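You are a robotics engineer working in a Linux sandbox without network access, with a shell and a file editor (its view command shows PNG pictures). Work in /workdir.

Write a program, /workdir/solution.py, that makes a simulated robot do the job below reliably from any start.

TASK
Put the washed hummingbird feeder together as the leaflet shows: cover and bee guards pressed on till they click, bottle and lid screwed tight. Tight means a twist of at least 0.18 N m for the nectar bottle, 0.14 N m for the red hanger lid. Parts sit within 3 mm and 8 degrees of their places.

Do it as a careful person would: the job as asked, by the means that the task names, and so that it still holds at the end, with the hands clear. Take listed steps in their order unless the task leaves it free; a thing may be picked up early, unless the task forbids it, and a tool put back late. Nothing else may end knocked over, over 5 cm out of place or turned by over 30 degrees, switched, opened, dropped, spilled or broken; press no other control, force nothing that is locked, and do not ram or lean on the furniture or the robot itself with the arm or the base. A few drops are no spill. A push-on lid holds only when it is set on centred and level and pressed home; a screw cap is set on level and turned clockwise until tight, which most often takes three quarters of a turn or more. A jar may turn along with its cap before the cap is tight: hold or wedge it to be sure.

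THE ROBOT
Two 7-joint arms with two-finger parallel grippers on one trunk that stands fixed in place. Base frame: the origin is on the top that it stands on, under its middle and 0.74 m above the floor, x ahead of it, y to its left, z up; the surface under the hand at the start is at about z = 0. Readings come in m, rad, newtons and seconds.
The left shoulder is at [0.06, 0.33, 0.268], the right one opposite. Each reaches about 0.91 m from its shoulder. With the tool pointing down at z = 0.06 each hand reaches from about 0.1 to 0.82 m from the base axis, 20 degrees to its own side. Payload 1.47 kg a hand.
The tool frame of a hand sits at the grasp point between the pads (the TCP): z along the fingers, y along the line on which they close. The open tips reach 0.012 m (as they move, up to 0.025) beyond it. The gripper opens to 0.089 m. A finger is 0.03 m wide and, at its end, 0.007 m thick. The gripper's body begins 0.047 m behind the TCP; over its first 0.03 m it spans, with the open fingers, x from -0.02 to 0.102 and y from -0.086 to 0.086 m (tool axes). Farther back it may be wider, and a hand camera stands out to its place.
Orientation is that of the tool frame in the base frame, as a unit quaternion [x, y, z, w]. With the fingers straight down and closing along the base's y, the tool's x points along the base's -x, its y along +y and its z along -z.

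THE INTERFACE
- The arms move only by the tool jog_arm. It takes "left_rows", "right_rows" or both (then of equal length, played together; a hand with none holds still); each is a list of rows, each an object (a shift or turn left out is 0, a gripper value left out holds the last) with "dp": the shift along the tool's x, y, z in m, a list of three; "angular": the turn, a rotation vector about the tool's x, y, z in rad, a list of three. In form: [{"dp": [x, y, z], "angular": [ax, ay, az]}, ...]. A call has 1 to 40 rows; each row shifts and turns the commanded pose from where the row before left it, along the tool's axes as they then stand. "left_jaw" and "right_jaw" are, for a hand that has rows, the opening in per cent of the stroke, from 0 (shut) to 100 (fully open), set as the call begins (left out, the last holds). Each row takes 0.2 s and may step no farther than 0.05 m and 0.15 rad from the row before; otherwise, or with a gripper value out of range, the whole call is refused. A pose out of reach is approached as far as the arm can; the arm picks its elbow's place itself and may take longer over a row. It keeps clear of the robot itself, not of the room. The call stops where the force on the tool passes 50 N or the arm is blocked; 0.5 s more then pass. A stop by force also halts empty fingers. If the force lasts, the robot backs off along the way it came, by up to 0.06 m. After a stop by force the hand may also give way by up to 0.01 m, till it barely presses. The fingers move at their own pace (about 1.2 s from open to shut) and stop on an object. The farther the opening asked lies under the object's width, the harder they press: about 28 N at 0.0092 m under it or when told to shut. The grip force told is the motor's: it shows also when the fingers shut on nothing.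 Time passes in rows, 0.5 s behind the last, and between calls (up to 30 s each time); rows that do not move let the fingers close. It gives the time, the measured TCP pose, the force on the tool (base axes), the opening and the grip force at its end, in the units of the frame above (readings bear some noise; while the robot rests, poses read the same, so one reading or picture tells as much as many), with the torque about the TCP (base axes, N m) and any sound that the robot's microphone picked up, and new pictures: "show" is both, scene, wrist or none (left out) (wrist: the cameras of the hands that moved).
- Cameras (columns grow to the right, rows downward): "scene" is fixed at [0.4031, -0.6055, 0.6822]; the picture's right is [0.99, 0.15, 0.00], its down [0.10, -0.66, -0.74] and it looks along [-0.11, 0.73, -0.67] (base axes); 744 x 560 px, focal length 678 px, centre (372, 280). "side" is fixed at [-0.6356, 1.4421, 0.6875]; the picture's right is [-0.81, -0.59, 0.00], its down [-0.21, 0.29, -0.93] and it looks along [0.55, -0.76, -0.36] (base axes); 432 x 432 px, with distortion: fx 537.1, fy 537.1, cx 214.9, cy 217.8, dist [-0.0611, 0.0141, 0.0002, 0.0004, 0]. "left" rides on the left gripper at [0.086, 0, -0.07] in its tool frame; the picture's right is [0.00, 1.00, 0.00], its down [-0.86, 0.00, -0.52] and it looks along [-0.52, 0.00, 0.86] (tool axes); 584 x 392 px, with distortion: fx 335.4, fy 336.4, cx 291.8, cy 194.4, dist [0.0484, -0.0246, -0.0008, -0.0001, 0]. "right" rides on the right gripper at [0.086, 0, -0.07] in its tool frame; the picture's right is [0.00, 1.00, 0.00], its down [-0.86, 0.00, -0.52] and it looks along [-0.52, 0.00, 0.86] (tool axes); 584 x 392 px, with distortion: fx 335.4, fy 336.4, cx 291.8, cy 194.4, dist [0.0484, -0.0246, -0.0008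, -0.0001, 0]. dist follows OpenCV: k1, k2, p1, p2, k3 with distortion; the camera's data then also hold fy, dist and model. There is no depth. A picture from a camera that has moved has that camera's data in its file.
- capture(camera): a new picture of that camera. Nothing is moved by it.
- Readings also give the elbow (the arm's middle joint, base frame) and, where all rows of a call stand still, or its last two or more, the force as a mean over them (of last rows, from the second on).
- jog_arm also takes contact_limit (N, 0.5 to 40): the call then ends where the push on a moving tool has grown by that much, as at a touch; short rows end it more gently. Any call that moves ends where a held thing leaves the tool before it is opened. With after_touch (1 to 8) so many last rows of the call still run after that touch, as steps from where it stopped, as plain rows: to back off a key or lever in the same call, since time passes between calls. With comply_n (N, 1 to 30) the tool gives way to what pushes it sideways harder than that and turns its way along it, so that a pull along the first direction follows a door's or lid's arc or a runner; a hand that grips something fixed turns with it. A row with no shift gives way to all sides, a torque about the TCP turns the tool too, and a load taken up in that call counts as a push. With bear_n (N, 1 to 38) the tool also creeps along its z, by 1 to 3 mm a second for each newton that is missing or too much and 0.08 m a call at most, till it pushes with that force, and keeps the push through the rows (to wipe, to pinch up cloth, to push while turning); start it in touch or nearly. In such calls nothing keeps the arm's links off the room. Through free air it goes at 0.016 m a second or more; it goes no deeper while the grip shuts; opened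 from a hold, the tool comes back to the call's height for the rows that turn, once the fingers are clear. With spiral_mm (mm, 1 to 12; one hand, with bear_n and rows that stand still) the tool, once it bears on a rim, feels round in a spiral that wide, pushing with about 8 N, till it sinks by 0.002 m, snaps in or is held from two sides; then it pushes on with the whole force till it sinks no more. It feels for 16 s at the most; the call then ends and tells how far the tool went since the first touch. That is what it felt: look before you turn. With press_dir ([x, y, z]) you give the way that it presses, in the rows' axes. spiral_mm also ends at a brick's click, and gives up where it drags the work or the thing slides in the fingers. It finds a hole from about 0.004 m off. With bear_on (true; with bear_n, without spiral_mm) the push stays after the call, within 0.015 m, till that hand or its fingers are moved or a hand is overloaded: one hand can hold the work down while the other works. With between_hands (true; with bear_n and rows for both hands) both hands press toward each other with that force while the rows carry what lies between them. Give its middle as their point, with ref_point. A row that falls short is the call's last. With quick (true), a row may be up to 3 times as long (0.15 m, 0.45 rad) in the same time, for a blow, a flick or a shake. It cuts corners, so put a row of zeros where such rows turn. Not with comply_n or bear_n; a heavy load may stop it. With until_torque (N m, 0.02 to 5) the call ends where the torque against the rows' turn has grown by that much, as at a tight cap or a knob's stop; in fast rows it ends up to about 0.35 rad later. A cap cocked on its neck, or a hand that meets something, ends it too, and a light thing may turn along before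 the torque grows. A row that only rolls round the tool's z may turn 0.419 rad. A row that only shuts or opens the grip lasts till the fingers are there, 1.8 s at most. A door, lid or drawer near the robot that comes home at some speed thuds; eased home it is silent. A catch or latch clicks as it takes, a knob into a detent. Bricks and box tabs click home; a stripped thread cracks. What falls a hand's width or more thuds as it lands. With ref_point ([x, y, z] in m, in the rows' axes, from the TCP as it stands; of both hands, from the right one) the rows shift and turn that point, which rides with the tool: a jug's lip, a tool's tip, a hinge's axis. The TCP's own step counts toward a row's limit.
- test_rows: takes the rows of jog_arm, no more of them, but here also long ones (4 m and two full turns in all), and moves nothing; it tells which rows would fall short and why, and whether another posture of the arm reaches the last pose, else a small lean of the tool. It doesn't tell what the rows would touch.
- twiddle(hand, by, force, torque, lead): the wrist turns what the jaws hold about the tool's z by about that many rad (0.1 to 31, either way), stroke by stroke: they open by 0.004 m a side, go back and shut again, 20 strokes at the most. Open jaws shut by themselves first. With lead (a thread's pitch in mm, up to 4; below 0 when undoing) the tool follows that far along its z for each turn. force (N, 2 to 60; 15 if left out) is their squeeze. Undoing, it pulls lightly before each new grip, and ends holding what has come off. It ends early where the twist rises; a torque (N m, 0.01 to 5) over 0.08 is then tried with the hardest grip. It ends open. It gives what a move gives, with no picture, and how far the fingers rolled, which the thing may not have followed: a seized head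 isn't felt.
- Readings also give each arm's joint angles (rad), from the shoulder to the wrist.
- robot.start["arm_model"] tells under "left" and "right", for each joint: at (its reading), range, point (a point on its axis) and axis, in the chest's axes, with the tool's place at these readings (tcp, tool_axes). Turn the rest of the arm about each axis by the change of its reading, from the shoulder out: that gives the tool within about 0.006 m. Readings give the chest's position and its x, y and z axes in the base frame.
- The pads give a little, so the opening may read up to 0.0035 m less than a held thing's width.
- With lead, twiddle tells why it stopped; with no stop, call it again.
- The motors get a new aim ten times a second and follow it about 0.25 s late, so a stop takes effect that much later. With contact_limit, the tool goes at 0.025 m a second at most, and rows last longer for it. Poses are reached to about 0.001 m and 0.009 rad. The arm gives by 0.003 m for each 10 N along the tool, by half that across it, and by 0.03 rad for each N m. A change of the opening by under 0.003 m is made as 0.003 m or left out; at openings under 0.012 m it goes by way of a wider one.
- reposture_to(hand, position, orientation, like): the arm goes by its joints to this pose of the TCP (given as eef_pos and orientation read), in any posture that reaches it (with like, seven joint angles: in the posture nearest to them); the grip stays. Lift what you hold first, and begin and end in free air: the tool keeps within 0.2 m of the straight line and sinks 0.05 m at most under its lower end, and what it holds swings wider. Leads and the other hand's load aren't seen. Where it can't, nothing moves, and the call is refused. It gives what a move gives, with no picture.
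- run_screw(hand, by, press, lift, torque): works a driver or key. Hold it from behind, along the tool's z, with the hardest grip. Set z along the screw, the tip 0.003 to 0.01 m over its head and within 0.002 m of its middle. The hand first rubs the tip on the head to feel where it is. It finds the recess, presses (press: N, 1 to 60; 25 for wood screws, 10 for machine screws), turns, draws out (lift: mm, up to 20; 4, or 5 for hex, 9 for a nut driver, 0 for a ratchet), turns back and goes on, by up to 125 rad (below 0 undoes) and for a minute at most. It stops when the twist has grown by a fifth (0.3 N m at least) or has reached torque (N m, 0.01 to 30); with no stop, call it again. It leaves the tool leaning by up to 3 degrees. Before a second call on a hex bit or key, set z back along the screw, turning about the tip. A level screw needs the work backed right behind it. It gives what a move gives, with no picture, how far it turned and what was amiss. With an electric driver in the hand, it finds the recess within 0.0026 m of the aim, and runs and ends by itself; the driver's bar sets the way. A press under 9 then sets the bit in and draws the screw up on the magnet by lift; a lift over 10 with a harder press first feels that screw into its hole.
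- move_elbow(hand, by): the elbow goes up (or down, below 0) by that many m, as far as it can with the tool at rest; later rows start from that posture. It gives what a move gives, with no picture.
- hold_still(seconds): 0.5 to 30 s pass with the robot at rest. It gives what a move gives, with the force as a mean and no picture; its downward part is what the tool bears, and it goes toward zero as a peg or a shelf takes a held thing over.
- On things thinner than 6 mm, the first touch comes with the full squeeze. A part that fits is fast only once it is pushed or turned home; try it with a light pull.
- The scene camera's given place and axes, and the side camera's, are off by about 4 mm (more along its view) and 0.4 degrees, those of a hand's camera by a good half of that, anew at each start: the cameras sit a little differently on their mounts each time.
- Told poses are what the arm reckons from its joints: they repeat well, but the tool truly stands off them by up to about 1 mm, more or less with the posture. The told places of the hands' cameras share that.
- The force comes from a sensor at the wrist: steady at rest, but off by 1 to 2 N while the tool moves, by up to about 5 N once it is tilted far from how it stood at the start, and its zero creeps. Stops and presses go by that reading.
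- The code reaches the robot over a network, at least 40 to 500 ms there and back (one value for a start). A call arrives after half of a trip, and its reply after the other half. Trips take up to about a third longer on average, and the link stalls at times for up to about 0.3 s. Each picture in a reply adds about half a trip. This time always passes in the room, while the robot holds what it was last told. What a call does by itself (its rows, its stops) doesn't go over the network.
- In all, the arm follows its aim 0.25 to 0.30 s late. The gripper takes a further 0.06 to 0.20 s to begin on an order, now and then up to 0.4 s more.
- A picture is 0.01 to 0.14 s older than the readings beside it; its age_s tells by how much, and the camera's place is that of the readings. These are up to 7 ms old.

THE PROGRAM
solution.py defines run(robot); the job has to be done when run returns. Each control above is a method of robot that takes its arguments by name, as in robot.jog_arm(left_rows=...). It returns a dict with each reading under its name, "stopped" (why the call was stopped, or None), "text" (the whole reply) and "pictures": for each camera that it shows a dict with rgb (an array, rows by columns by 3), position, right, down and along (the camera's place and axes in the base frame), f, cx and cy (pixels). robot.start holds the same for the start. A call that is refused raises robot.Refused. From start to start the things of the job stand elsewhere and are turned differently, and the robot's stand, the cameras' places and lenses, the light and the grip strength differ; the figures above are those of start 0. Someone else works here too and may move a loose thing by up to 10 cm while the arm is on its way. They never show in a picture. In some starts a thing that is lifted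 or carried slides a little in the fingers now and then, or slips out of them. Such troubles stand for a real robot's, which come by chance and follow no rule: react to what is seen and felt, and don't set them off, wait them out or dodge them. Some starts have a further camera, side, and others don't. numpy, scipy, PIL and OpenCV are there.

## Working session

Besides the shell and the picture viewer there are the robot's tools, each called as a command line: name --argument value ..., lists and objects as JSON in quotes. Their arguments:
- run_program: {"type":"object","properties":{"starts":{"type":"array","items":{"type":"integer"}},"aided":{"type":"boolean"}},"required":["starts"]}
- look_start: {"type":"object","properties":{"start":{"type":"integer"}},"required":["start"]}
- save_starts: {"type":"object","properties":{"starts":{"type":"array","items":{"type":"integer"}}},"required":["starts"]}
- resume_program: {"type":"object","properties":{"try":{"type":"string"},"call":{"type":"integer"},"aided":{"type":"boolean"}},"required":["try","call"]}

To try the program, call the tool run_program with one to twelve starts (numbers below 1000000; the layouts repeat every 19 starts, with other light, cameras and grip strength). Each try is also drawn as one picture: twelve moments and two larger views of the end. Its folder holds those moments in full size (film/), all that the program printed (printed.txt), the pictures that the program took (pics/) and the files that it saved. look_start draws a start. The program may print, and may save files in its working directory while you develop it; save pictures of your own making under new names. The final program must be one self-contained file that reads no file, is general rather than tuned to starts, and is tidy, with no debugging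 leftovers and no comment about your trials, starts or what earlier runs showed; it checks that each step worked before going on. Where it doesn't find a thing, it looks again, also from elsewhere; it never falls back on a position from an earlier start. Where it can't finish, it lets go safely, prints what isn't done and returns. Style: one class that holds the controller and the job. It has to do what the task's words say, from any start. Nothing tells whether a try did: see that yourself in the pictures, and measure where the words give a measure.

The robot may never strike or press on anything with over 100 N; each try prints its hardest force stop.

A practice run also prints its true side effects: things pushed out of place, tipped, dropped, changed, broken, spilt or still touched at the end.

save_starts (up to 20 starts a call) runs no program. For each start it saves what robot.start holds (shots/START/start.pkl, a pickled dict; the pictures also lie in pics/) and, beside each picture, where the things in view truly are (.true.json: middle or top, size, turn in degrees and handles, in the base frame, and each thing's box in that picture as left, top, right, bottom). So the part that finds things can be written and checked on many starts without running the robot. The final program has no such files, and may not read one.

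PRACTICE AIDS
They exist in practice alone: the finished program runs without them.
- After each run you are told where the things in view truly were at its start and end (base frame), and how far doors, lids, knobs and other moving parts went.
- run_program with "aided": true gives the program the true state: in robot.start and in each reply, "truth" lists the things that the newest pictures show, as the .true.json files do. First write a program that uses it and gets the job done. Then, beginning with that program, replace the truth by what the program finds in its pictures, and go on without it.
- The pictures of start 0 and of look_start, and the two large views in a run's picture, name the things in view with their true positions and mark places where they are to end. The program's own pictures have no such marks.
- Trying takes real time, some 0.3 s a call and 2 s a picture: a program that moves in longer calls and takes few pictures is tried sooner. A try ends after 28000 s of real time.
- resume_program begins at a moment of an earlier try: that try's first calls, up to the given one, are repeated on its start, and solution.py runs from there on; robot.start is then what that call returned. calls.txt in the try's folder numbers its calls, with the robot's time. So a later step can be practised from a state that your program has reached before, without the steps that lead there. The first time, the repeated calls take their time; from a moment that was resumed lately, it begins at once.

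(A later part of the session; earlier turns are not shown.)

```bash
cd /workdir && cat src/00_head.py src/10_arm.py
```

```text
"""Puts the hummingbird feeder together as its leaflet shows.

Lengths are in metres, angles in radians. A pose is a pair (position, rotation
matrix). The origin of a part is the middle of its underside; that of the
bottle is the middle of its neck's mouth, with z along its axis.
"""
import re
from collections import Counter
from contextlib import suppress
from functools import lru_cache, partial
from itertools import count, islice, permutations, product
from types import SimpleNamespace

import cv2
import numpy as np
from scipy.ndimage import map_coordinates, maximum_filter
from scipy.spatial import Delaunay
from scipy.spatial.distance import cdist
from scipy.spatial.transform import Rotation

HANDS = ("left", "right")
UP = np.array([0.0, 0.0, 1.0])
STROKE = 0.0889
DEGREE = np.pi / 180
STROKE_TURN = 4.4


def other_hand(hand):
    return HANDS[hand == "left"]


def turn(vector):
    """The rotation matrix of a rotation vector."""
    return Rotation.from_rotvec(np.array(vector, float)).as_matrix()


def turn_between(first, second):
    """The rotation vector, in base axes, that takes one rotation to another."""
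    return Rotation.from_matrix(second @ first.T).as_rotvec()


def heading(yaw, tilt=0.0):
    """A tool with its camera toward yaw, pointing down or tilted toward yaw."""
    return turn(yaw * UP) @ np.diag([1.0, -1.0, -1.0]) @ turn([0, tilt, 0])


def level(angle):
    """The level unit vector at this azimuth."""
    return np.array([np.cos(angle), np.sin(angle), 0.0])


def azimuth(vector):
    return np.arctan2(vector[1], vector[0])


def wrapped(angle, period=2 * np.pi):
    return (angle + period / 2) % period - period / 2


def apart(first, second):
    """The distance of two points as seen from above."""
    return float(np.hypot(first[0] - second[0], first[1] - second[1]))


def placed(pose, points):
    return np.asarray(points) @ pose[1].T + pose[0]


def chained(first, second):
    return placed(first, second[0]), first[1] @ second[1]


def inverse(pose):
    return -pose[1].T @ pose[0], pose[1].T


def raised(pose, by, way=UP):
    return pose[0] + by * way, pose[1]


def stood_off(tool, by):
    """A tool pose raised and, as far as it is tilted, drawn back."""
    return tool[0] + by * UP - 0.03 * tool[1][:, 2] * [1, 1, 0], tool[1]


def is_close(first, second, distance, angle):
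    return (np.linalg.norm(first[0] - second[0]) < distance
            and np.linalg.norm(turn_between(first[1], second[1])) < angle)


def rings(*profile, about=(0, 0), points=48):
    """Points on level circles, each given as (radius, height) in millimetres."""
    angles = np.linspace(0, 2 * np.pi, points, endpoint=False)
    return 1e-3 * np.vstack([
        np.c_[about[0] + radius * np.cos(angles), about[1] + radius * np.sin(angles),
              np.full(points, height)]
        for radius, height in profile])


def grid(xs, ys, zs):
    return np.array(list(product(xs, ys, zs)), float)


def on_sheet(spots):
    """Spots of the leaflet's sheet, in millimetres, as points of the leaflet."""
    return 1e-3 * np.array(spots) @ np.array([(1, 0, 0), SHEET]) - [0, LEAFLET[1], 0]


def middle(pose, kind):
    return placed(pose, [0, 0, 0.065 if kind == "bottle" else 0.005])


@lru_cache(maxsize=None)
def bulk_points(kind):
    """Points on the edges of the cylinders that enclose a part."""
    return np.vstack([rings((1e3 * radius, 1e3 * low), (1e3 * radius, 1e3 * high), points=24)
                      for radius, low, high in BULK[kind]])


def tipped(yaw, tilt):
    """The rotation of a part that has tipped over, so that its underside faces toward yaw."""
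    return turn(yaw * UP) @ turn([0, -tilt, 0])


def resting(kind, spot, rotation):
    """The pose of a part that touches the table, turned so, with its middle over a spot."""
    position = spot - middle((0, rotation), kind)
    return np.r_[position[:2], -(bulk_points(kind) @ rotation[2]).min()], rotation


def settled(kind, pose):
    """The pose in which a part comes to rest when it is let go like this on the table."""
    axis = pose[1][:, 2]
    tilt = np.arccos(np.clip(axis[2], -1, 1))
    rest = min(RESTS.get(kind, (0,)), key=lambda rest: abs(rest * DEGREE - tilt)) * DEGREE
    return resting(kind, middle(pose, kind), turn((rest - tilt) * np.cross(UP, level(azimuth(axis)))) @ pose[1])


def is_toppled(kind, pose):
    return kind in RIGHTING and pose[1][2, 2] < 0.9


def is_leaning(kind, pose):
    """Whether a loose perch or cover lies propped up, as it does across the basin's rim."""
    return kind in ("perch", "cover") and pose[0][2] > 0.001


def grip_for(kind, pose, purpose):
    if kind == "seal" and purpose == "move" and is_toppled(kind, pose):
        return GRIPS["edge"]
    return GRIPS["hub" if kind == "flower" and pose[1][2, 2] < -0.9 else kind]


def tip_depth(gap):
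    """How far the finger tips reach beyond the TCP; the fingers swing on links."""
    return np.sqrt(0.055 ** 2 - (gap / 2 - 0.009) ** 2) - 0.0297


# The hand camera's nominal place in the tool frame.
MOUNT = (np.array([0.086, 0.0, -0.0704]), turn([0, -0.5434, 0]) @ turn(np.pi / 2 * UP))

# The edges of an open finger as its camera sees them, from the middle of the
# pad's lower edge: first end, second end, number of samples.
FINGER_EDGES = (
    ((0.015, 0.0025, -0.00115), (0.015, 0.0065, -0.00115), 6),
    ((0.015, 0.00797, -0.002), (0.015, 0.00797, -0.015), 10),
    ((0.012, 0.00095, 0.0), (-0.009, 0.00095, 0.0), 12),
    ((-0.015, 0.0006, -0.006), (-0.015, 0.0006, -0.028), 10))

# What each kind of part looks like: the mix of red, green and blue in which it outshines
# its ground, and what makes up its outline: convex solids, holes right through it, and rims
# with the side on which the part lies. Bores (radius, height, side) tell which way up it is.
RED, GREEN, YELLOW = (1, -1, 0), (-1, 1, 0), (0.3, 0.7, -1)
WHITE, BLACK, CLEAR, BLUISH = (0, 0.3, 0.7), (-1, 0, 0), (-0.7, 0, 1.1), (-1, 0, 1.1)
LOOKS = {
    "basin": dict(colour=CLEAR, contrast=4, solids=[rings((62, 0), (62, 3.5)), rings((56, 3.5), (56, 30))],
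                  rims=[(rings((56, 30)), 1), (rings((53, 30)), -1)]),
    "rim": dict(colour=CLEAR, contrast=4, rims=[(rings((56, 30)), 1), (rings((53, 30)), -1)]),
    "perch": dict(colour=GREEN, solids=[rings((60.5, 0), (60.5, 13.7))],
                  holes=[rings((57, 0)), rings((57, 13.7))],
                  rims=[(rings((85.2, 2.5)), 1), (rings((79.6, 2.5)), -1)]),
    "rail": dict(colour=GREEN, rims=[(rings((85.2, 6)), 1), (rings((79.6, 6)), -1)]),
    "cover": dict(colour=RED, solids=[rings((60.3, 0), (60.3, 11.7), (59, 13))]),
    "flower": dict(colour=WHITE, solids=[
        rings((9.3, 8.7), (9.3, 11), about=7.9 * level(k * 72 * DEGREE), points=24) for k in range(5)],
        bores=[(4.8, 11, 1), (4.3, 0, -1)]),
    "guard": dict(colour=YELLOW, solids=[rings((7.6, 0), (7.5, 9.5), (6.6, 11.5), (4, 14.3), points=24)],
                  bores=[(1.4, 14.3, 1), (4.3, 0.5, -1)]),
    "seal": dict(colour=BLACK, contrast=4.5, solids=[rings((15.5, 0), (15.5, 6))],
                 holes=[rings((10, 0)), rings((10, 6))]),
    "bottle": dict(colour=BLUISH, contrast=3, solids=[
        rings((15.5, 0), (15.5, 19)), rings((15.5, 19), (28, 35), (28, 102)), rings((25, 102), (25, 112))]),
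    "lid": dict(colour=RED, solids=[rings((29.1, 0), (29.1, 12), (28, 15), (8, 20))]),
}

# The perch's band and rail, cut into convex pieces.
PERCH_PIECES = [rings(*product(radii, heights), points=24).reshape(4, 24, 3)[:, [k - 1, k]].reshape(-1, 3)
                for radii, heights in (((57, 61), (0, 14)), ((79.5, 86), (-1, 5))) for k in range(24)]

# How each kind stands out on a map of the table: the radii between which it shows its
# colour and between which the table does, its height there, and the least excess.
# Larger kinds come first.
BLOBS = dict(
    cover=((0.022, 0.055), (0.068, 0.082), 0.013, 0.6), lid=((0, 0.025), (0.038, 0.052), 0.015, 0.7),
    perch=((0.056, 0.062), (0.03, 0.05), 0.008, 0.22), basin=((0, 0.055), (0.068, 0.085), 0.015, 0.14),
    bottle=((0, 0.026), (0.06, 0.075), 0.028, 0.25), flower=((0.005, 0.014), (0.022, 0.032), 0.01, 0.45),
    guard=((0, 0.006), (0.014, 0.022), 0.008, 0.35), seal=((0.01, 0.015), (0.02, 0.027), 0.004, 0.6))

# How many there are of each kind, and the cylinders that enclose one: radius,
# lower end, upper end.
COUNT = dict(basin=1, perch=1, cover=1, flower=4, guard=4, seal=1, bottle=1, lid=1)
BULK = dict(basin=[(0.062, 0, 0.004), (0.056, 0, 0.030)], perch=[(0.086, 0, 0.005), (0.061, 0, 0.014)],
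            cover=[(0.0605, 0, 0.013), (0.045, 0, 0.031)], flower=[(0.017, 0.0085, 0.011), (0.008, 0, 0.011)],
            guard=[(0.0076, 0, 0.0105), (0.005, 0, 0.0145)], seal=[(0.0155, 0, 0.006)],
            bottle=[(0.028, 0.022, 0.112), (0.0155, 0, 0.022)],
            lid=[(0.0295, 0, 0.015), (0.012, 0, 0.028), (0.001, 0, 0.037)])

# The tilts at which parts can rest on the table, the usual one first, and the turn
# that brings a toppled one to the next better of them; both in degrees.
RESTS = dict(flower=(0, 180), guard=(0, 180, 90, 140), seal=(0, 90), bottle=(90,), lid=(0, 143, 90))
RIGHTING = dict(flower=95, guard=66, seal=75, lid=90)

# Tilts, in degrees, and heights at which a perch or cover may lean on the basin; how far
# it may be off those along and about the base axes; and the radius of the perch's rail.
LEANS = ((6, 0.009), (13, 0.018), (19, 0.027), (9, 0.028))
LEAN_SPREAD = (0.02, 0.02, 0.01, 0.2, 0.2, 0)
RAIL = 0.0824

# How each kind is gripped: the height of the finger tips over its underside, the
# opening on the way to it, the opening asked for, the opening that then results,
# and how far over the grip the hand stays on its way there and back. A flower that
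# lies on its face is gripped by its hub; a seal on its edge may be moved by its faces.
GRIPS = {kind: SimpleNamespace(tips=tips, open=wide, shut=shut, width=width, over=over)
         for kind, (tips, wide, shut, width, over) in dict(
             basin=(0.015, 0.022, 0, 0.0053, 0.09), perch=(0.007, 0.02, 0, 0.0053, 0.1),
             cover=(0.015, 0.052, 0, 0.04, 0.07), flower=(0.002, 0.046, 0.026, 0.0304, 0.06),
             hub=(0.0037, 0.046, 0, 0.016, 0.06), edge=(0.008, 0.045, 0, 0.005, 0.06),
             guard=(0.0015, 0.03, 0, 0.015, 0.06), seal=(0.0015, 0.045, 0, 0.0155, 0.06),
             bottle=(0, 0.08, 0, 0.056, 0.08), lid=(0.002, 0.08, 0, 0.0586, 0.07)).items()}

# The grip on the cover's socket, above the flowers, and how far the feeder is tipped by it.
SOCKET = SimpleNamespace(tips=0.0457, open=0.05, width=0.04)
TIPPING = 54 * DEGREE

# How each kind is fitted. Its heights on the feeder: from where the feeder is looked
# at, where it may first touch, where the hand stops with it (give or take the play),
# and where it is when home. Then the opening that lets it go.
SEATS = {kind: SimpleNamespace(over=over, entry=entry, stop=stop, play=play, home=home, open=wide)
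         for kind, (over, entry, stop, play, home, wide) in dict(
             perch=(0.065, 0.03, 0.0205, 0.0045, 0.0035, 0.014), cover=(0.09, 0.03, 0.023, 0.003, 0.022, 0.052),
             flower=(0.088, 0.053, 0.034, 0.003, 0.034, 0.039), guard=(0.088, 0.053, 0.0466, 0.002, 0.0454, 0.024),
             seal=(0.086, 0.0505, 0.048, 0.003, 0.035, 0.036), bottle=(0.072, 0.0515, 0.0473, 0.002, 0.04, 0.08),
             lid=(0.187, 0.152, 0.1474, 0.002, 0.141, 0.08)).items()}

# The cover's ports are to line up with the perch's spokes. It is set on this
# much ahead of them, since tightening the bottle drags it round a little.
COVER_LEAD = 5 * DEGREE

# The pushes, in rising order, under which a part is to click home.
PRESSES = dict(cover=(30, 38), guard=(18, 24, 30))

# How a part is screwed. The TCP's heights: for the strokes, where the palm meets the
# part once that is home, and for the tightening. Then the push that holds the feeder
# to the table meanwhile, and the twists that are reached.
SCREWS = dict(bottle=SimpleNamespace(stroke=0.14, palm=0.1055, firm=0.1055, push=34, twists=(0.36, 0.46)),
              lid=SimpleNamespace(stroke=0.1708, palm=0.1315, firm=0.165, push=16, twists=(0.2, 0.26)))

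# Balls (x, y, z, radius) that enclose a finger, from the middle of its pad's lower
# edge, the rest of the hand, from the TCP, and the pole between the arms.
FINGER = np.vstack([
    np.c_[grid((-0.0115, -0.004, 0.004, 0.0115), (0.0035,), (-0.003, -0.009, -0.015)), [0.0045] * 12],
    np.c_[grid((-0.008, 0.008), (0.007,), (-0.026, -0.038)), [0.01] * 4],
    [(0, 0.016, -0.055, 0.018), (0, 0.02, -0.072, 0.022)]])
HAND = np.vstack([
    np.c_[grid((0,), (-0.02, 0.02), (-0.073,)), [0.028] * 2],
    np.c_[grid((0,), (-0.022, 0.022), (-0.1, -0.13)), [0.042] * 4],
    [(0, 0, -0.165, 0.05), (0, 0, -0.205, 0.052), (-0.053, 0, -0.11, 0.032),
     (0.088, 0, -0.076, 0.026), (0.064, 0, -0.098, 0.018)]])
POLE = np.vstack([
    [(0, 0, 0.02, 0.055), (0, 0, 0.07, 0.055), (0.04, 0, 0.09, 0.035), (-0.06, 0, 0.1, 0.045)],
    np.linspace((0, 0, 0.12, 0.03), (-0.16, 0, 0.8, 0.03), 18)])

# The middles of the tops of the cover's four ports.
PORTS = rings((41, 31), points=4)

# The leaflet: half its width and depth, its height, and the way its sheet rises
# from its foot; then red and blank spots on the sheet (across, up; millimetres).
LEAFLET = np.array([0.21, 0.0965, 0.265])
SHEET = np.array([0, np.cos(62 * DEGREE), np.sin(62 * DEGREE)])
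RED_SPOTS = ((50, 233), (150, 218), (-150, 130), (-75, 115), (-25, 113), (50, 120), (150, 120),
             (150, 157), (-101, 84), (-101, 35), (101, 48))
BLANK_SPOTS = ((-175, 30), (-175, 75), (-35, 30), (-35, 75), (30, 30), (175, 30), (175, 75),
               (10, 150), (100, 150), (175, 285))

# The work place on the table, as a map.
MAP_CORNER, MAP_SIZE = np.array([-0.15, -0.8]), np.array([1.2, 1.6])


class Setback(Exception):
    """A step did not work; it may be tried again. A search of the whole table counts as several tries."""

    def __init__(self, text, tries=1):
        super().__init__(text)
        self.tries = tries


class FeederJob:
    """The controller of both arms and the assembly that they do."""

    TRIES = 12

    def __init__(self, robot):
        self.robot = robot
        self.readings = dict(robot.start)
        self.chains = {hand: self.read_chain(hand) for hand in HANDS}
        self.stand = np.vstack([POLE] + [self.column_balls(hand) for hand in HANDS])
        self.mounts = {hand: MOUNT for hand in HANDS}
        self.held = {hand: None for hand in HANDS}
        self.calibrations = {hand: [] for hand in HANDS}
        self.barred = {hand: [] for hand in HANDS}
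        self.aims = {}
        self.grips_tried = []
        self.parts = []
        self.tabletop = []
        self.numbers = count()
        self.missed = {}
        self.leaflet = self.wall = None
        self.clicked = False
        pictures = robot.start["pictures"]
        self.first_views = {name: self.view(pictures[name], name if name in HANDS else None)
                            for name in ("side", "scene", *HANDS) if name in pictures}

    # ---------------------------------------------------------------- readings

    def call(self, control, **arguments):
        """Run one control of the robot, keep what it reads and hears, and watch what the hands hold."""
        reply = getattr(self.robot, control)(**arguments)
        self.readings.update(reply)
        for sounds in re.findall(r"^heard:.*", reply["text"], re.MULTILINE):
            for sound in re.findall("snap|click|pop", sounds):
                self.clicked = sound != "pop"
        for hand, part in self.held.items():
            if part and self.gap(hand) < part.grip.width - min(0.0035, 0.6 * part.grip.width):
                self.forget(part)
                raise Setback(f"the {part.kind} slipped out of the {hand} hand")
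        return reply

    def tool(self, hand):
        return (np.array(self.readings[hand + "_eef_pos"], float),
                Rotation.from_quat(self.readings[hand + "_orientation"]).as_matrix())

    def joints(self, hand):
        return np.array(self.readings[hand + "_joint angles"], float)

    def gap(self, hand):
        return float(np.clip(self.readings[hand + "_finger_gap"], 0, STROKE))

    def load(self, hand):
        """The weight that a resting tool bears, but for the sensor's zero."""
        return -self.readings[hand + "_contact_force"][2]

    # -------------------------------------------------------------- kinematics

    def read_chain(self, hand):
        """An arm's joints and tool in the base frame, as they stand at the start."""
        model = self.readings["arm_model"][hand]
        chest = np.array(self.readings["chest position"]), np.array(self.readings["chest axes"]).T
        axes = np.array(model["axis"]) @ chest[1].T
        axes /= np.linalg.norm(axes, axis=1, keepdims=True)
        rotation = Rotation.from_matrix(chest[1] @ np.array(model["tool_axes"]).T).as_matrix()
        return SimpleNamespace(
            angles=np.array(model["at"]), limits=np.array(model["range"]), axes=axes,
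            points=placed(chest, model["point"]), crosses=[np.cross(np.eye(3), axis) for axis in axes],
            tool=(placed(chest, model["tcp"]), rotation))

    def shoulder(self, hand):
        return self.chains[hand].points[0]

    def forward(self, hand, joints):
        """The tool's pose, and a point and the axis of each joint, at these angles."""
        chain = self.chains[hand]
        shift, rotation, points, axes = np.zeros(3), np.eye(3), [], []
        for point, axis, cross, angle in zip(chain.points, chain.axes, chain.crosses, joints - chain.angles):
            points.append(rotation @ point + shift)
            axes.append(rotation @ axis)
            rotation = rotation @ (np.eye(3) + np.sin(angle) * cross + (1 - np.cos(angle)) * cross @ cross)
            shift = points[-1] - rotation @ point
        return chained((shift, rotation), chain.tool), np.array(points), np.array(axes)

    def solve(self, hand, pose, swivel=0.0, near=None):
        """Joint angles for a pose, elbow up and well inside their ranges, or None."""
        chain = self.chains[hand]
        if near is None:
            out = azimuth(pose[0] - 0.2 * pose[1][:, 2] - self.shoulder(hand))
            joints = np.array([out * np.sign(chain.axes[0, 2]) - 0.8 * swivel, 0, swivel, 1.8, 0, 1.2, 0])
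            (_, rotation), _, axes = self.forward(hand, joints)
            joints[6] = azimuth(rotation.T @ pose[1][:, 0]) * np.sign(axes[6] @ rotation[:, 2])
        else:
            joints = np.array(near)
        free = [0, 1, 3, 4, 5, 6]
        for _ in range(40):
            (position, rotation), points, axes = self.forward(hand, joints)
            error = np.r_[pose[0] - position, 0.3 * turn_between(rotation, pose[1])]
            if np.linalg.norm(error) < 3e-4:
                joints[6] = wrapped(joints[6])
                room = np.minimum(joints - chain.limits[:, 0], chain.limits[:, 1] - joints)
                return joints if room.min() > 0.12 and joints[1] > -1.3 and joints[3] > 0.5 else None
            slopes = np.r_[np.cross(axes, position - points).T, 0.3 * axes.T][:, free]
            step = np.linalg.solve(slopes.T @ slopes + 1e-4 * np.eye(6), slopes.T @ error)
            joints[free] += step / max(1, np.abs(step).max() / 0.4)
        return None
```

```bash
cd /workdir && cat src/60_steps.py src/90_run.py
```

```text
    # ----------------------------------------------------------- the assembly

    def spokes(self, view, pose):
        """The perch's pose, turned so that x runs along a spoke."""
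        angles = np.arange(-45, 45, 1.0) * DEGREE
        spokes = rings((66, 4), (70, 4), (74, 4), points=4)
        pixels = self.project(view, np.array([placed(pose, spokes @ turn(angle * UP).T) for angle in angles]))
        shown = self.shows(view, pixels)
        green = self.sample(view.rgb @ np.float32(GREEN), pixels)
        score = ((green - np.median(green[shown])) * shown).sum(axis=1)
        return pose[0], pose[1] @ turn(angles[np.argmax(np.convolve(score, [1, 2, 2, 2, 1], "same"))] * UP)

    def measure_feeder(self, view):
        """Measure the feeder in a near picture; tell whether it shows."""
        anchor = self.anchor()
        self.notice(view)
        if anchor.kind == "cover":
            bare = self.without(view, self.fitted("flower") + self.fitted("guard") + self.fitted("lid"))
            found = self.fit(bare, "cover", anchor.pose, 0.005)
        else:
            found = self.fit(view, "rim", self.feeder(), 0.005)
            found.pose = raised(found.pose, anchor.pose[0][2])
        if found.quality < 0.35 or found.seen < 0.12:
            return False
        self.relocate(anchor, found.pose)
        anchor.blur = self.blur(view, found.pose)
        if anchor.kind == "cover":
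            tops = PORTS + [0.007 * UP * self.taken("guard", port) for port in range(4)]
            marks = self.port_marks(view, anchor.pose, tops)
            if marks and apart(marks.pose[0], anchor.pose[0]) < 0.001 + 0.001 * (len(marks.marks) > 2):
                self.relocate(anchor, marks.pose)
        return True

    def find_feeder(self):
        """Look for the feeder, which is not where it was."""
        anchor = self.anchor()
        anchor.trust = 0.0
        if not self.search(lambda: anchor.trust > 0.3, anchor.pose[0]):
            raise Setback("the feeder is not to be seen", tries=4)

    def seat(self, port=None):
        """The middle of the feeder, or of one of its ports, on the table's level."""
        return placed(self.feeder(), [0, 0, 0] if port is None else PORTS[port] * [1, 1, 0])

    def taken(self, kind, port):
        return any(apart(part.pose[0], self.seat(port)) < 0.01 for part in self.fitted(kind))

    def settings(self, part, port):
        """Tool poses that hold a part upright over its seat, on the table's level, with room for the fingers."""
        own = azimuth(self.feeder()[1][:, 0])
        across = azimuth(inverse(part.in_hand)[1][:, 1]) - np.pi / 2
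        if port is not None:
            yaws = own + port * np.pi / 2 - across + np.array([0, np.pi])
        elif part.kind in ("cover", "seal"):
            yaws = own + (COVER_LEAD if part.kind == "cover" else np.pi / 4 - across) + np.arange(4) * np.pi / 2
        else:
            yaws = np.arange(0, 360, 15) * DEGREE
        return [chained((self.seat(port), turn(yaw * UP)), inverse(part.in_hand)) for yaw in yaws]

    def bring(self, part, port):
        """Carry a held part to its seat on the feeder and line it up just above."""
        hand, seat, shown = self.holder(part), SEATS[part.kind], False
        feeder = [other for other in self.parts if other.fitted]
        for _ in range(7):
            # The camera looks almost level past the bottle; it sees the feeder only from farther back.
            back = 0.065 * (part.kind == "bottle" and not shown)
            options = [(0, hand, [(tool[0] + seat.over * UP - back * level(azimuth(tool[1][:, 2])), tool[1]),
                                  raised(tool, seat.entry), raised(tool, seat.stop)])
                       for tool in self.settings(part, port)]
            plan = self.choose(self.plans(options, seat.open, feeder))
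            if plan is None:
                raise Setback(f"the {hand} hand cannot bring the {part.kind} to its place")
            if shown and is_close(self.tool(hand), plan.poses[0], 0.008, 0.15):
                return self.align(hand, raised(plan.poses[1], 0.004))
            self.travel(plan)
            view = self.look(hand, plan.poses[0])
            if not self.check_hold(view, part):
                raise Setback(f"the {part.kind} has slid in the fingers")
            if back or part.kind != "bottle":
                shown = self.measure_feeder(view)
            if not shown:
                self.find_feeder()
        raise Setback(f"the {part.kind} does not get lined up with its place")

    def height(self, part):
        return self.carried(part)[0][2]

    def is_fast(self, hand, part):
        """Try a part with a light pull; if the feeder comes up with it, that is set down again."""
        self.lift(hand, 0.02, step=0.004, still=6)
        if self.load(hand) < part.load + 0.7:
            return False
        self.lower(hand, 0.025, 4)
        return True

    def sink(self, part):
        """Lower a held part into its seat; if it catches above that, let it feel its way in."""
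        hand, seat = self.holder(part), SEATS[part.kind]
        for feeling in (None, None, dict(bear_n=5), dict(bear_n=8, spiral_mm=3)):
            if feeling:
                self.jog(hand, still=8, press_dir=(-UP @ self.tool(hand)[1]).tolist(), **feeling)
            if self.height(part) > seat.stop + seat.play:
                self.lower(hand, self.height(part) - seat.stop + 0.003, 2.5)
            if self.height(part) <= seat.stop + seat.play:
                return
        if not self.is_fast(hand, part):
            raise Setback(f"the {part.kind} does not go into its place")

    def press(self, hand, part):
        """Grip a seated part anew, higher up, and press it down harder and harder, till it has clicked and stays so."""
        grip, seat = part.grip, SEATS[part.kind]
        height = seat.stop + grip.tips + 0.002 + tip_depth(grip.width)
        for rounds in count():
            position, rotation = self.tool(hand)
            hold = np.r_[position[:2], height], heading(azimuth(rotation[:, 0]))
            self.jog(hand, gap=seat.open)
            if self.clicked:
                return
            self.jog(hand, raised(hold, 0.014), step=0.015)
            self.align(hand, raised(hold, 0.002))
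            self.jog(hand, hold, still=1)
            self.take_hold(hand, part)
            if rounds == 4:
                break
            for force in PRESSES[part.kind]:
                if not self.clicked:
                    self.jog(hand, still=8, bear_n=force)
        part.in_hand = chained(inverse(hold), (np.r_[position[:2], seat.stop], part.pose[1]))
        if not self.is_fast(hand, part):
            self.held[hand], part.fitted = part, False
            raise Setback(f"the {part.kind} does not click")
        self.jog(hand, gap=seat.open)

    def attach(self, part, port):
        """Note that a part has become one of the feeder."""
        part.pose = self.seat(port) + SEATS[part.kind].home * UP, turn(azimuth(part.pose[1][:, 0]) * UP)
        part.fitted = True

    def site_basin(self):
        """See that the basin stands where the feeder can be built, and move it if not."""
        def cost(spot):
            return (apart(spot, basin.pose[0]) - 10 * min(self.from_parts(spot[None])[0], 0.115)
                    + sum(max(abs(apart(spot, self.shoulder(hand)) - 0.47), 0.12) for hand in HANDS))

        basin = self.find("basin")
        if self.from_parts(basin.pose[0][None], [basin])[0] < 0.096 or not self.builders(basin.pose[0], 0.03):
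            if not self.pick(basin, HANDS, "fit") and not self.pick(basin, HANDS, "move"):
                raise Setback("the basin is out of reach")
            spots = sorted(self.free_spots(basin, 0.095), key=cost)
            self.put_down(basin, (spot for spot in spots if self.builders(spot, 0.04)), lambda pose: True)
        basin.fitted = True

    def shedding(self, diagonal):
        """Plans that take the feeder by its socket, between the ports, carry it to a free spot and
        tip it to either side. Once the bottle is on, it is taken by that and only carried."""
        feeder, tall = [part for part in self.parts if part.fitted], bool(self.fitted("bottle"))
        height = SCREWS["bottle"].stroke if tall else SOCKET.tips + tip_depth(SOCKET.width)
        here, own = self.seat(), azimuth(self.feeder()[1][:, 0]) + (diagonal + 0.5) * np.pi / 2
        spots = sorted(self.free_spots(self.anchor(), 0.1), key=lambda spot: apart(spot, here))
        for spot in [*islice((spot for spot in spots[::3] if self.builders(spot, 0.03)), 8), here]:
            options = []
            for hand, flip, yaw in product(HANDS, (0, np.pi), np.arange(0, 360, 45) * DEGREE):
                start, end = (here + height * UP, heading(own + flip)), (spot + height * UP, heading(yaw))
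                poses = [raised(start, 0.1), start, *((position + 0.08 * UP, heading(angle)) for position, angle in zip(
                    np.linspace(start[0], end[0], 3), own + flip + np.linspace(0, wrapped(yaw - own - flip), 3)))]
                for angle in [0] if tall else np.array([0, 1, 2, 3, 2, 1, 0, -1, -2, -3, -2, -1, 0]) * TIPPING / 3:
                    pivot = spot + BULK["perch"][0][0] * np.sign(angle) * end[1][:, 1]
                    rotation = turn(angle * np.cross(UP, end[1][:, 1]))
                    poses.append(chained((pivot + 0.006 * UP, rotation), (end[0] - pivot, end[1])))
                options.append((abs(wrapped(yaw - own - flip)), hand, poses))
            yield from self.plans(options, 0.08 if tall else SOCKET.open, feeder)

    def shed(self, diagonal):
        """Free any part that has fallen onto the feeder or in behind its rail."""
        grip = GRIPS["bottle"] if self.fitted("bottle") else SOCKET
        plan = self.choose(self.shedding(diagonal))
        if plan is None:
            return
        hand, before, (over, hold, *way) = plan.hand, self.feeder(), plan.poses
        self.travel(plan)
        if not self.measure_feeder(self.open_look(hand, over)):
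            return self.find_feeder()
        hold = chained(self.feeder(), chained(inverse(before), hold))
        self.jog(hand, gap=grip.open)
        self.align(hand, raised(hold, 0.03))
        self.lower(hand, self.tool(hand)[0][2] - hold[0][2], 4)
        self.jog(hand, gap=0)
        for pose in way:
            if abs(self.gap(hand) - grip.width) > 0.003 or self.jog(hand, pose, step=0.015, swing=0.08, still=3):
                break
        else:
            self.lower(hand, 0.012, 4)
            shift = chained(way[-1], inverse(raised(hold, 0.006)))
            self.relocate(self.anchor(), chained(shift, self.anchor().pose))
        self.jog(hand, gap=grip.open)
        self.lift(hand, 0.1, step=0.015)
        if not self.measure_feeder(self.open_look(hand)):
            self.find_feeder()
        for part in self.parts:
            part.awkward = 0

    def pat(self, hand):
        """Press with the shut finger tips on the socket, so that a seal that leans in it lies down."""
        self.jog(hand, gap=0)
        yaw = azimuth(self.tool(hand)[1][:, 0])
        for turned in (0, -np.sign(self.joints(hand)[6]) * 1.0):
            self.jog(hand, (self.seat() + 0.1 * UP, heading(yaw + turned)))
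            self.lower(hand, 0.03, 5)
            self.lift(hand, 0.02)

    def pull_seal(self, hand, part):
        """Take a seal out of the socket, if it stands on its edge in there."""
        grip, yaw = GRIPS["edge"], azimuth(self.tool(hand)[1][:, 0])
        for turned in (0, -np.sign(self.joints(hand)[6]) * 1.0):
            self.jog(hand, (self.seat() + 0.1 * UP, heading(yaw + turned)), gap=SEATS["seal"].open)
            self.lower(hand, 0.1 - SEATS["seal"].entry - 0.0015 - tip_depth(grip.width), 5)
            self.jog(hand, gap=0)
            part.pose = resting("seal", self.seat(), tipped(yaw + turned + np.pi / 2, np.pi / 2))
            part.in_hand = chained(inverse(self.tool(hand)), raised(part.pose, SEATS["seal"].home))
            view = self.look(hand, raised(self.aim(hand), 0.045), step=0.01)
            if self.gap(hand) > 0.003:
                self.held[hand], part.fitted, part.grip, part.gripped = part, False, grip, view
                raise Setback("the seal stood on its edge in the socket")

    def ease_perch(self, hand, part, view):
        """Press gently on the high side of the perch, if it has jammed on its way down the basin."""
        pose = self.fit(view, "perch", raised(part.pose, 0.005), 0.006, LEAN_SPREAD).pose
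        spot, start = self.seat() - RAIL * level(azimuth(pose[1][:, 2])), self.aim(hand)
        over, low = ((spot + height * UP, start[1]) for height in (0.08, 0.01 + tip_depth(0)))
        jammed = apart(pose[0], self.seat()) < 0.006 and pose[1][2, 2] > np.cos(10 * DEGREE)
        if jammed and any(self.plans([(0, hand, [over, low])], 0, [part])):
            self.jog(hand, over, gap=0)
            self.lower(hand, over[0][2] - low[0][2], 6)
            self.jog(hand, over)
            self.jog(hand, start)

    def is_seated(self, view, part):
        """Whether a picture shows a part in its place on the feeder."""
        shown = self.measure_feeder(view)
        if part.kind == "cover":
            return shown
        if part.kind == "perch":
            found = self.fit(view, "perch", part.pose, 0.005, [0.005] * 3 + [0.1, 0.1, 0])
            return found.quality > 0.4 and found.pose[1][2, 2] > np.cos(4 * DEGREE)
        if part.kind == "seal":
            top = placed(part.pose, rings((12.7, 6), points=24))
            pixels = self.project(view, top[np.argsort(cdist(top, [view.camera[0]])[:, 0])[12:]])
            red, green = (np.median(self.sample(view.rgb[..., channel], pixels)) + 8 for channel in (0, 1))
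            return red < 1.9 * green
        found = max((self.fit(view, part.kind, (part.pose[0], turn(yaw * DEGREE * UP)), 0.003) for yaw in (0, 24, 48)),
                    key=lambda found: found.quality)
        return found.quality * found.seen > 0.4 and apart(found.pose[0], part.pose[0]) < 0.005

    def check_seat(self, hand, part):
        """Rise and see that a part sits in its place, and tend to one that does not.
        One that is screwed is felt instead, as that is done."""
        height = SEATS[part.kind].stop + inverse(part.in_hand)[0][2] + (0.09 if part.kind == "perch" else 0.07)
        self.lift(hand, height - self.tool(hand)[0][2], step=0.015)
        if part.kind in SCREWS:
            return
        for rise in (0, 0.03, 0.03):
            view = self.open_look(hand, raised(self.aim(hand), rise))
            if self.is_seated(view, part):
                if part.kind == "perch":
                    self.relocate(part, self.spokes(view, part.pose))
                return
            if part.kind == "perch":
                self.ease_perch(hand, part, view)
        if part.kind == "seal":
            self.pull_seal(hand, part)
        self.forget(part)
        raise Setback(f"the {part.kind} does not sit in its place")

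    def fit_part(self, kind):
        """Fetch a part, set it in its place, and press it home if it is one that clicks."""
        part = self.fetch(kind)
        hand, self.clicked = self.holder(part), False
        port = next(port for port in range(4) if not self.taken(kind, port)) if COUNT[kind] == 4 else None
        try:
            self.bring(part, port)
            self.sink(part)
            if kind in SCREWS:
                self.lower(hand, 0.003, 5)
            self.release(hand, SEATS[kind].open)
            self.attach(part, port)
        except Setback:
            # A part that slips out right over its seat may well have dropped into it.
            if part in self.parts or apart(self.missed[kind], self.seat(port)) > 0.015:
                raise
            self.parts.append(part)
            self.attach(part, port)
            if kind == "seal":
                self.pat(hand)
            self.jog(hand, gap=SEATS[kind].open)
            self.check_seat(hand, part)
            self.jog(hand, (np.r_[self.seat(port)[:2], self.tool(hand)[0][2]], self.tool(hand)[1]))
        if kind in PRESSES:
            self.press(hand, part)
        self.check_seat(hand, part)

    def over_feeder(self, heights):
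        """A plan that brings an open hand upright over the feeder's middle, turned back as far as it can screw."""
        spot, feeder = self.seat(), [part for part in self.parts if part.fitted]
        options = []
        for hand in HANDS:
            yaws = azimuth(spot - self.shoulder(hand)) + np.arange(2.2, -2.3, -0.2)
            turning = [self.hand_balls((spot + heights[-1] * UP, heading(yaw)), 0.08) for yaw in yaws]
            if self.room(np.vstack(turning), feeder) > 0.01:
                options.append((apart(self.tool(hand)[0], spot), hand,
                                [(spot + height * UP, heading(yaws[0])) for height in heights]))
        plan = self.choose(self.plans(options, 0.08, feeder))
        if plan is None:
            raise Setback("no hand has room to turn over the feeder")
        return plan

    def roll(self, hand, angle, step, **options):
        """Turn a tool about its own axis, clockwise as it looks; tell why it stopped, or None."""
        number = int(abs(angle) / step) + 1
        options[hand + "_rows"] = [dict(angular=[0, 0, angle / number])] * number
        self.aims.pop(hand, None)
        return self.call("jog_arm", **options)["stopped"]

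    def turn_back(self, hand, angle):
        """Open the fingers and turn them back round what they held."""
        position = self.tool(hand)[0]
        self.jog(hand, gap=0.075)
        self.roll(hand, -angle, 0.4)
        self.jog(hand, (position, heading(azimuth(self.tool(hand)[1][:, 0]))), still=1)

    def take_hold(self, hand, part):
        self.jog(hand, gap=0)
        if abs(self.gap(hand) - GRIPS[part.kind].width) > 0.004:
            self.forget(part)
            raise Setback(f"the {part.kind} is not in its place")

    def screw_in(self, hand, part):
        """Turn a part, stroke by stroke, till it meets its seat; the palm then feels that it is all the way down."""
        screw = SCREWS[part.kind]
        for _ in range(12):
            self.take_hold(hand, part)
            before = self.joints(hand)[6]
            stopped = self.roll(hand, STROKE_TURN, 0.148, bear_n=8, until_torque=0.07)
            self.turn_back(hand, abs(self.joints(hand)[6] - before))
            if stopped:
                self.lower(hand, self.tool(hand)[0][2] - screw.palm + 0.005, 3)
                if self.tool(hand)[0][2] < screw.palm + 0.0025:
                    return
                self.lift(hand, screw.stroke - self.tool(hand)[0][2])
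                self.roll(hand, STROKE_TURN, 0.4)
                self.take_hold(hand, part)
                self.roll(hand, -STROKE_TURN, 0.148, bear_n=5)
        raise Setback(f"the {part.kind} does not screw in")

    def screw(self, part):
        """Screw a part in, then tighten it while pressing the feeder to the table so that that stays."""
        screw = SCREWS[part.kind]
        plan = self.over_feeder((0.24, screw.stroke, screw.palm))
        hand = plan.hand
        self.travel(plan)
        if not self.measure_feeder(self.open_look(hand, plan.poses[0])):
            self.find_feeder()
            raise Setback("the feeder was not where it had been")
        self.align(hand, (self.seat() + (screw.stroke + 0.035) * UP, plan.poses[0][1]))
        self.lower(hand, self.tool(hand)[0][2] - screw.stroke, 5)
        self.screw_in(hand, part)
        self.lift(hand, max(screw.firm - self.tool(hand)[0][2], 0))
        self.take_hold(hand, part)
        for twist in screw.twists:
            self.jog(hand, still=8, bear_n=screw.push, bear_on=True)
            part.tight = bool(self.roll(hand, 0.7, 0.02, bear_n=screw.push, until_torque=twist))
            self.jog(hand, still=5)
        self.jog(hand, gap=0.08)
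        self.lift(hand, 0.24 - self.tool(hand)[0][2], step=0.015)
        self.measure_feeder(self.open_look(hand))
        if not part.tight:
            raise Setback(f"the {part.kind} has not become tight")

    # ------------------------------------------------------------------ the job

    def recover(self):
        """After a setback: rise clear of the work, and put down what a hand still holds."""
        for hand in HANDS:
            part = self.held[hand]
            if not part and self.gap(hand) < 0.07:
                self.jog(hand, gap=self.gap(hand) + 0.012)
            balls = self.robot_balls(hand)[12:]
            if min(self.room(balls), *(balls[:, 2] - balls[:, 3])) < 0.03:
                self.lift(hand, 0.06, step=0.015)
            if part:
                self.set_aside(part)

    def give_up(self):
        """Let go safely: on a free spot if that can be done, or else on whatever is below."""
        with suppress(Exception):
            self.recover()
        for hand, part in self.held.items():
            if part:
                with suppress(Setback, self.robot.Refused):
                    self.lower(hand, self.tool(hand)[0][2], 3)
                    self.release(hand, part.grip.open)
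                with suppress(Setback, self.robot.Refused):
                    self.lift(hand, 0.1, step=0.015)

    def withdraw(self):
        """Take the hands well clear of the finished feeder."""
        for hand in HANDS:
            with suppress(Setback, self.robot.Refused):
                self.follow(hand, self.parking(hand, np.array([[*self.seat()[:2], 0.1, 0.13]])) or [])

    def steps_left(self):
        """The steps that are still to do, in the leaflet's order, as (name, action)."""
        steps = [("finding the leaflet", self.orient)] * (self.leaflet is None)
        steps += [("finding the parts", self.survey)] * (not self.tabletop)
        for kind, number in COUNT.items():
            fitted = self.fitted(kind)
            action = self.site_basin if kind == "basin" else partial(self.fit_part, kind)
            steps += [(f"placing {kind} {index + 1} of {number}", action) for index in range(len(fitted), number)]
            if kind in SCREWS and not any(part.tight for part in fitted):
                steps.append((f"screwing the {kind} tight", partial(self.screw, *fitted)))
        return steps

    def run(self):
        """Do the steps in their order; one that fails is tried again from the state that it left."""
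        setbacks, troubled = Counter(), False
        while (steps := self.steps_left()) and setbacks[steps[0][0]] < self.TRIES:
            name, action = steps[0]
            try:
                if troubled:
                    self.recover()
                action()
                troubled = False
            except Exception as trouble:
                self.report(f"Setback in {name}: {trouble}")
                setbacks[name] += trouble.tries if isinstance(trouble, Setback) else 1
                troubled = True
        if steps:
            self.give_up()
            self.report("Not done: " + ", ".join(name for name, _ in steps))
        else:
            self.withdraw()
            self.report("The feeder is put together.")

    @staticmethod
    def report(text):
        print(text)


def run(robot):
    FeederJob(robot).run()
```

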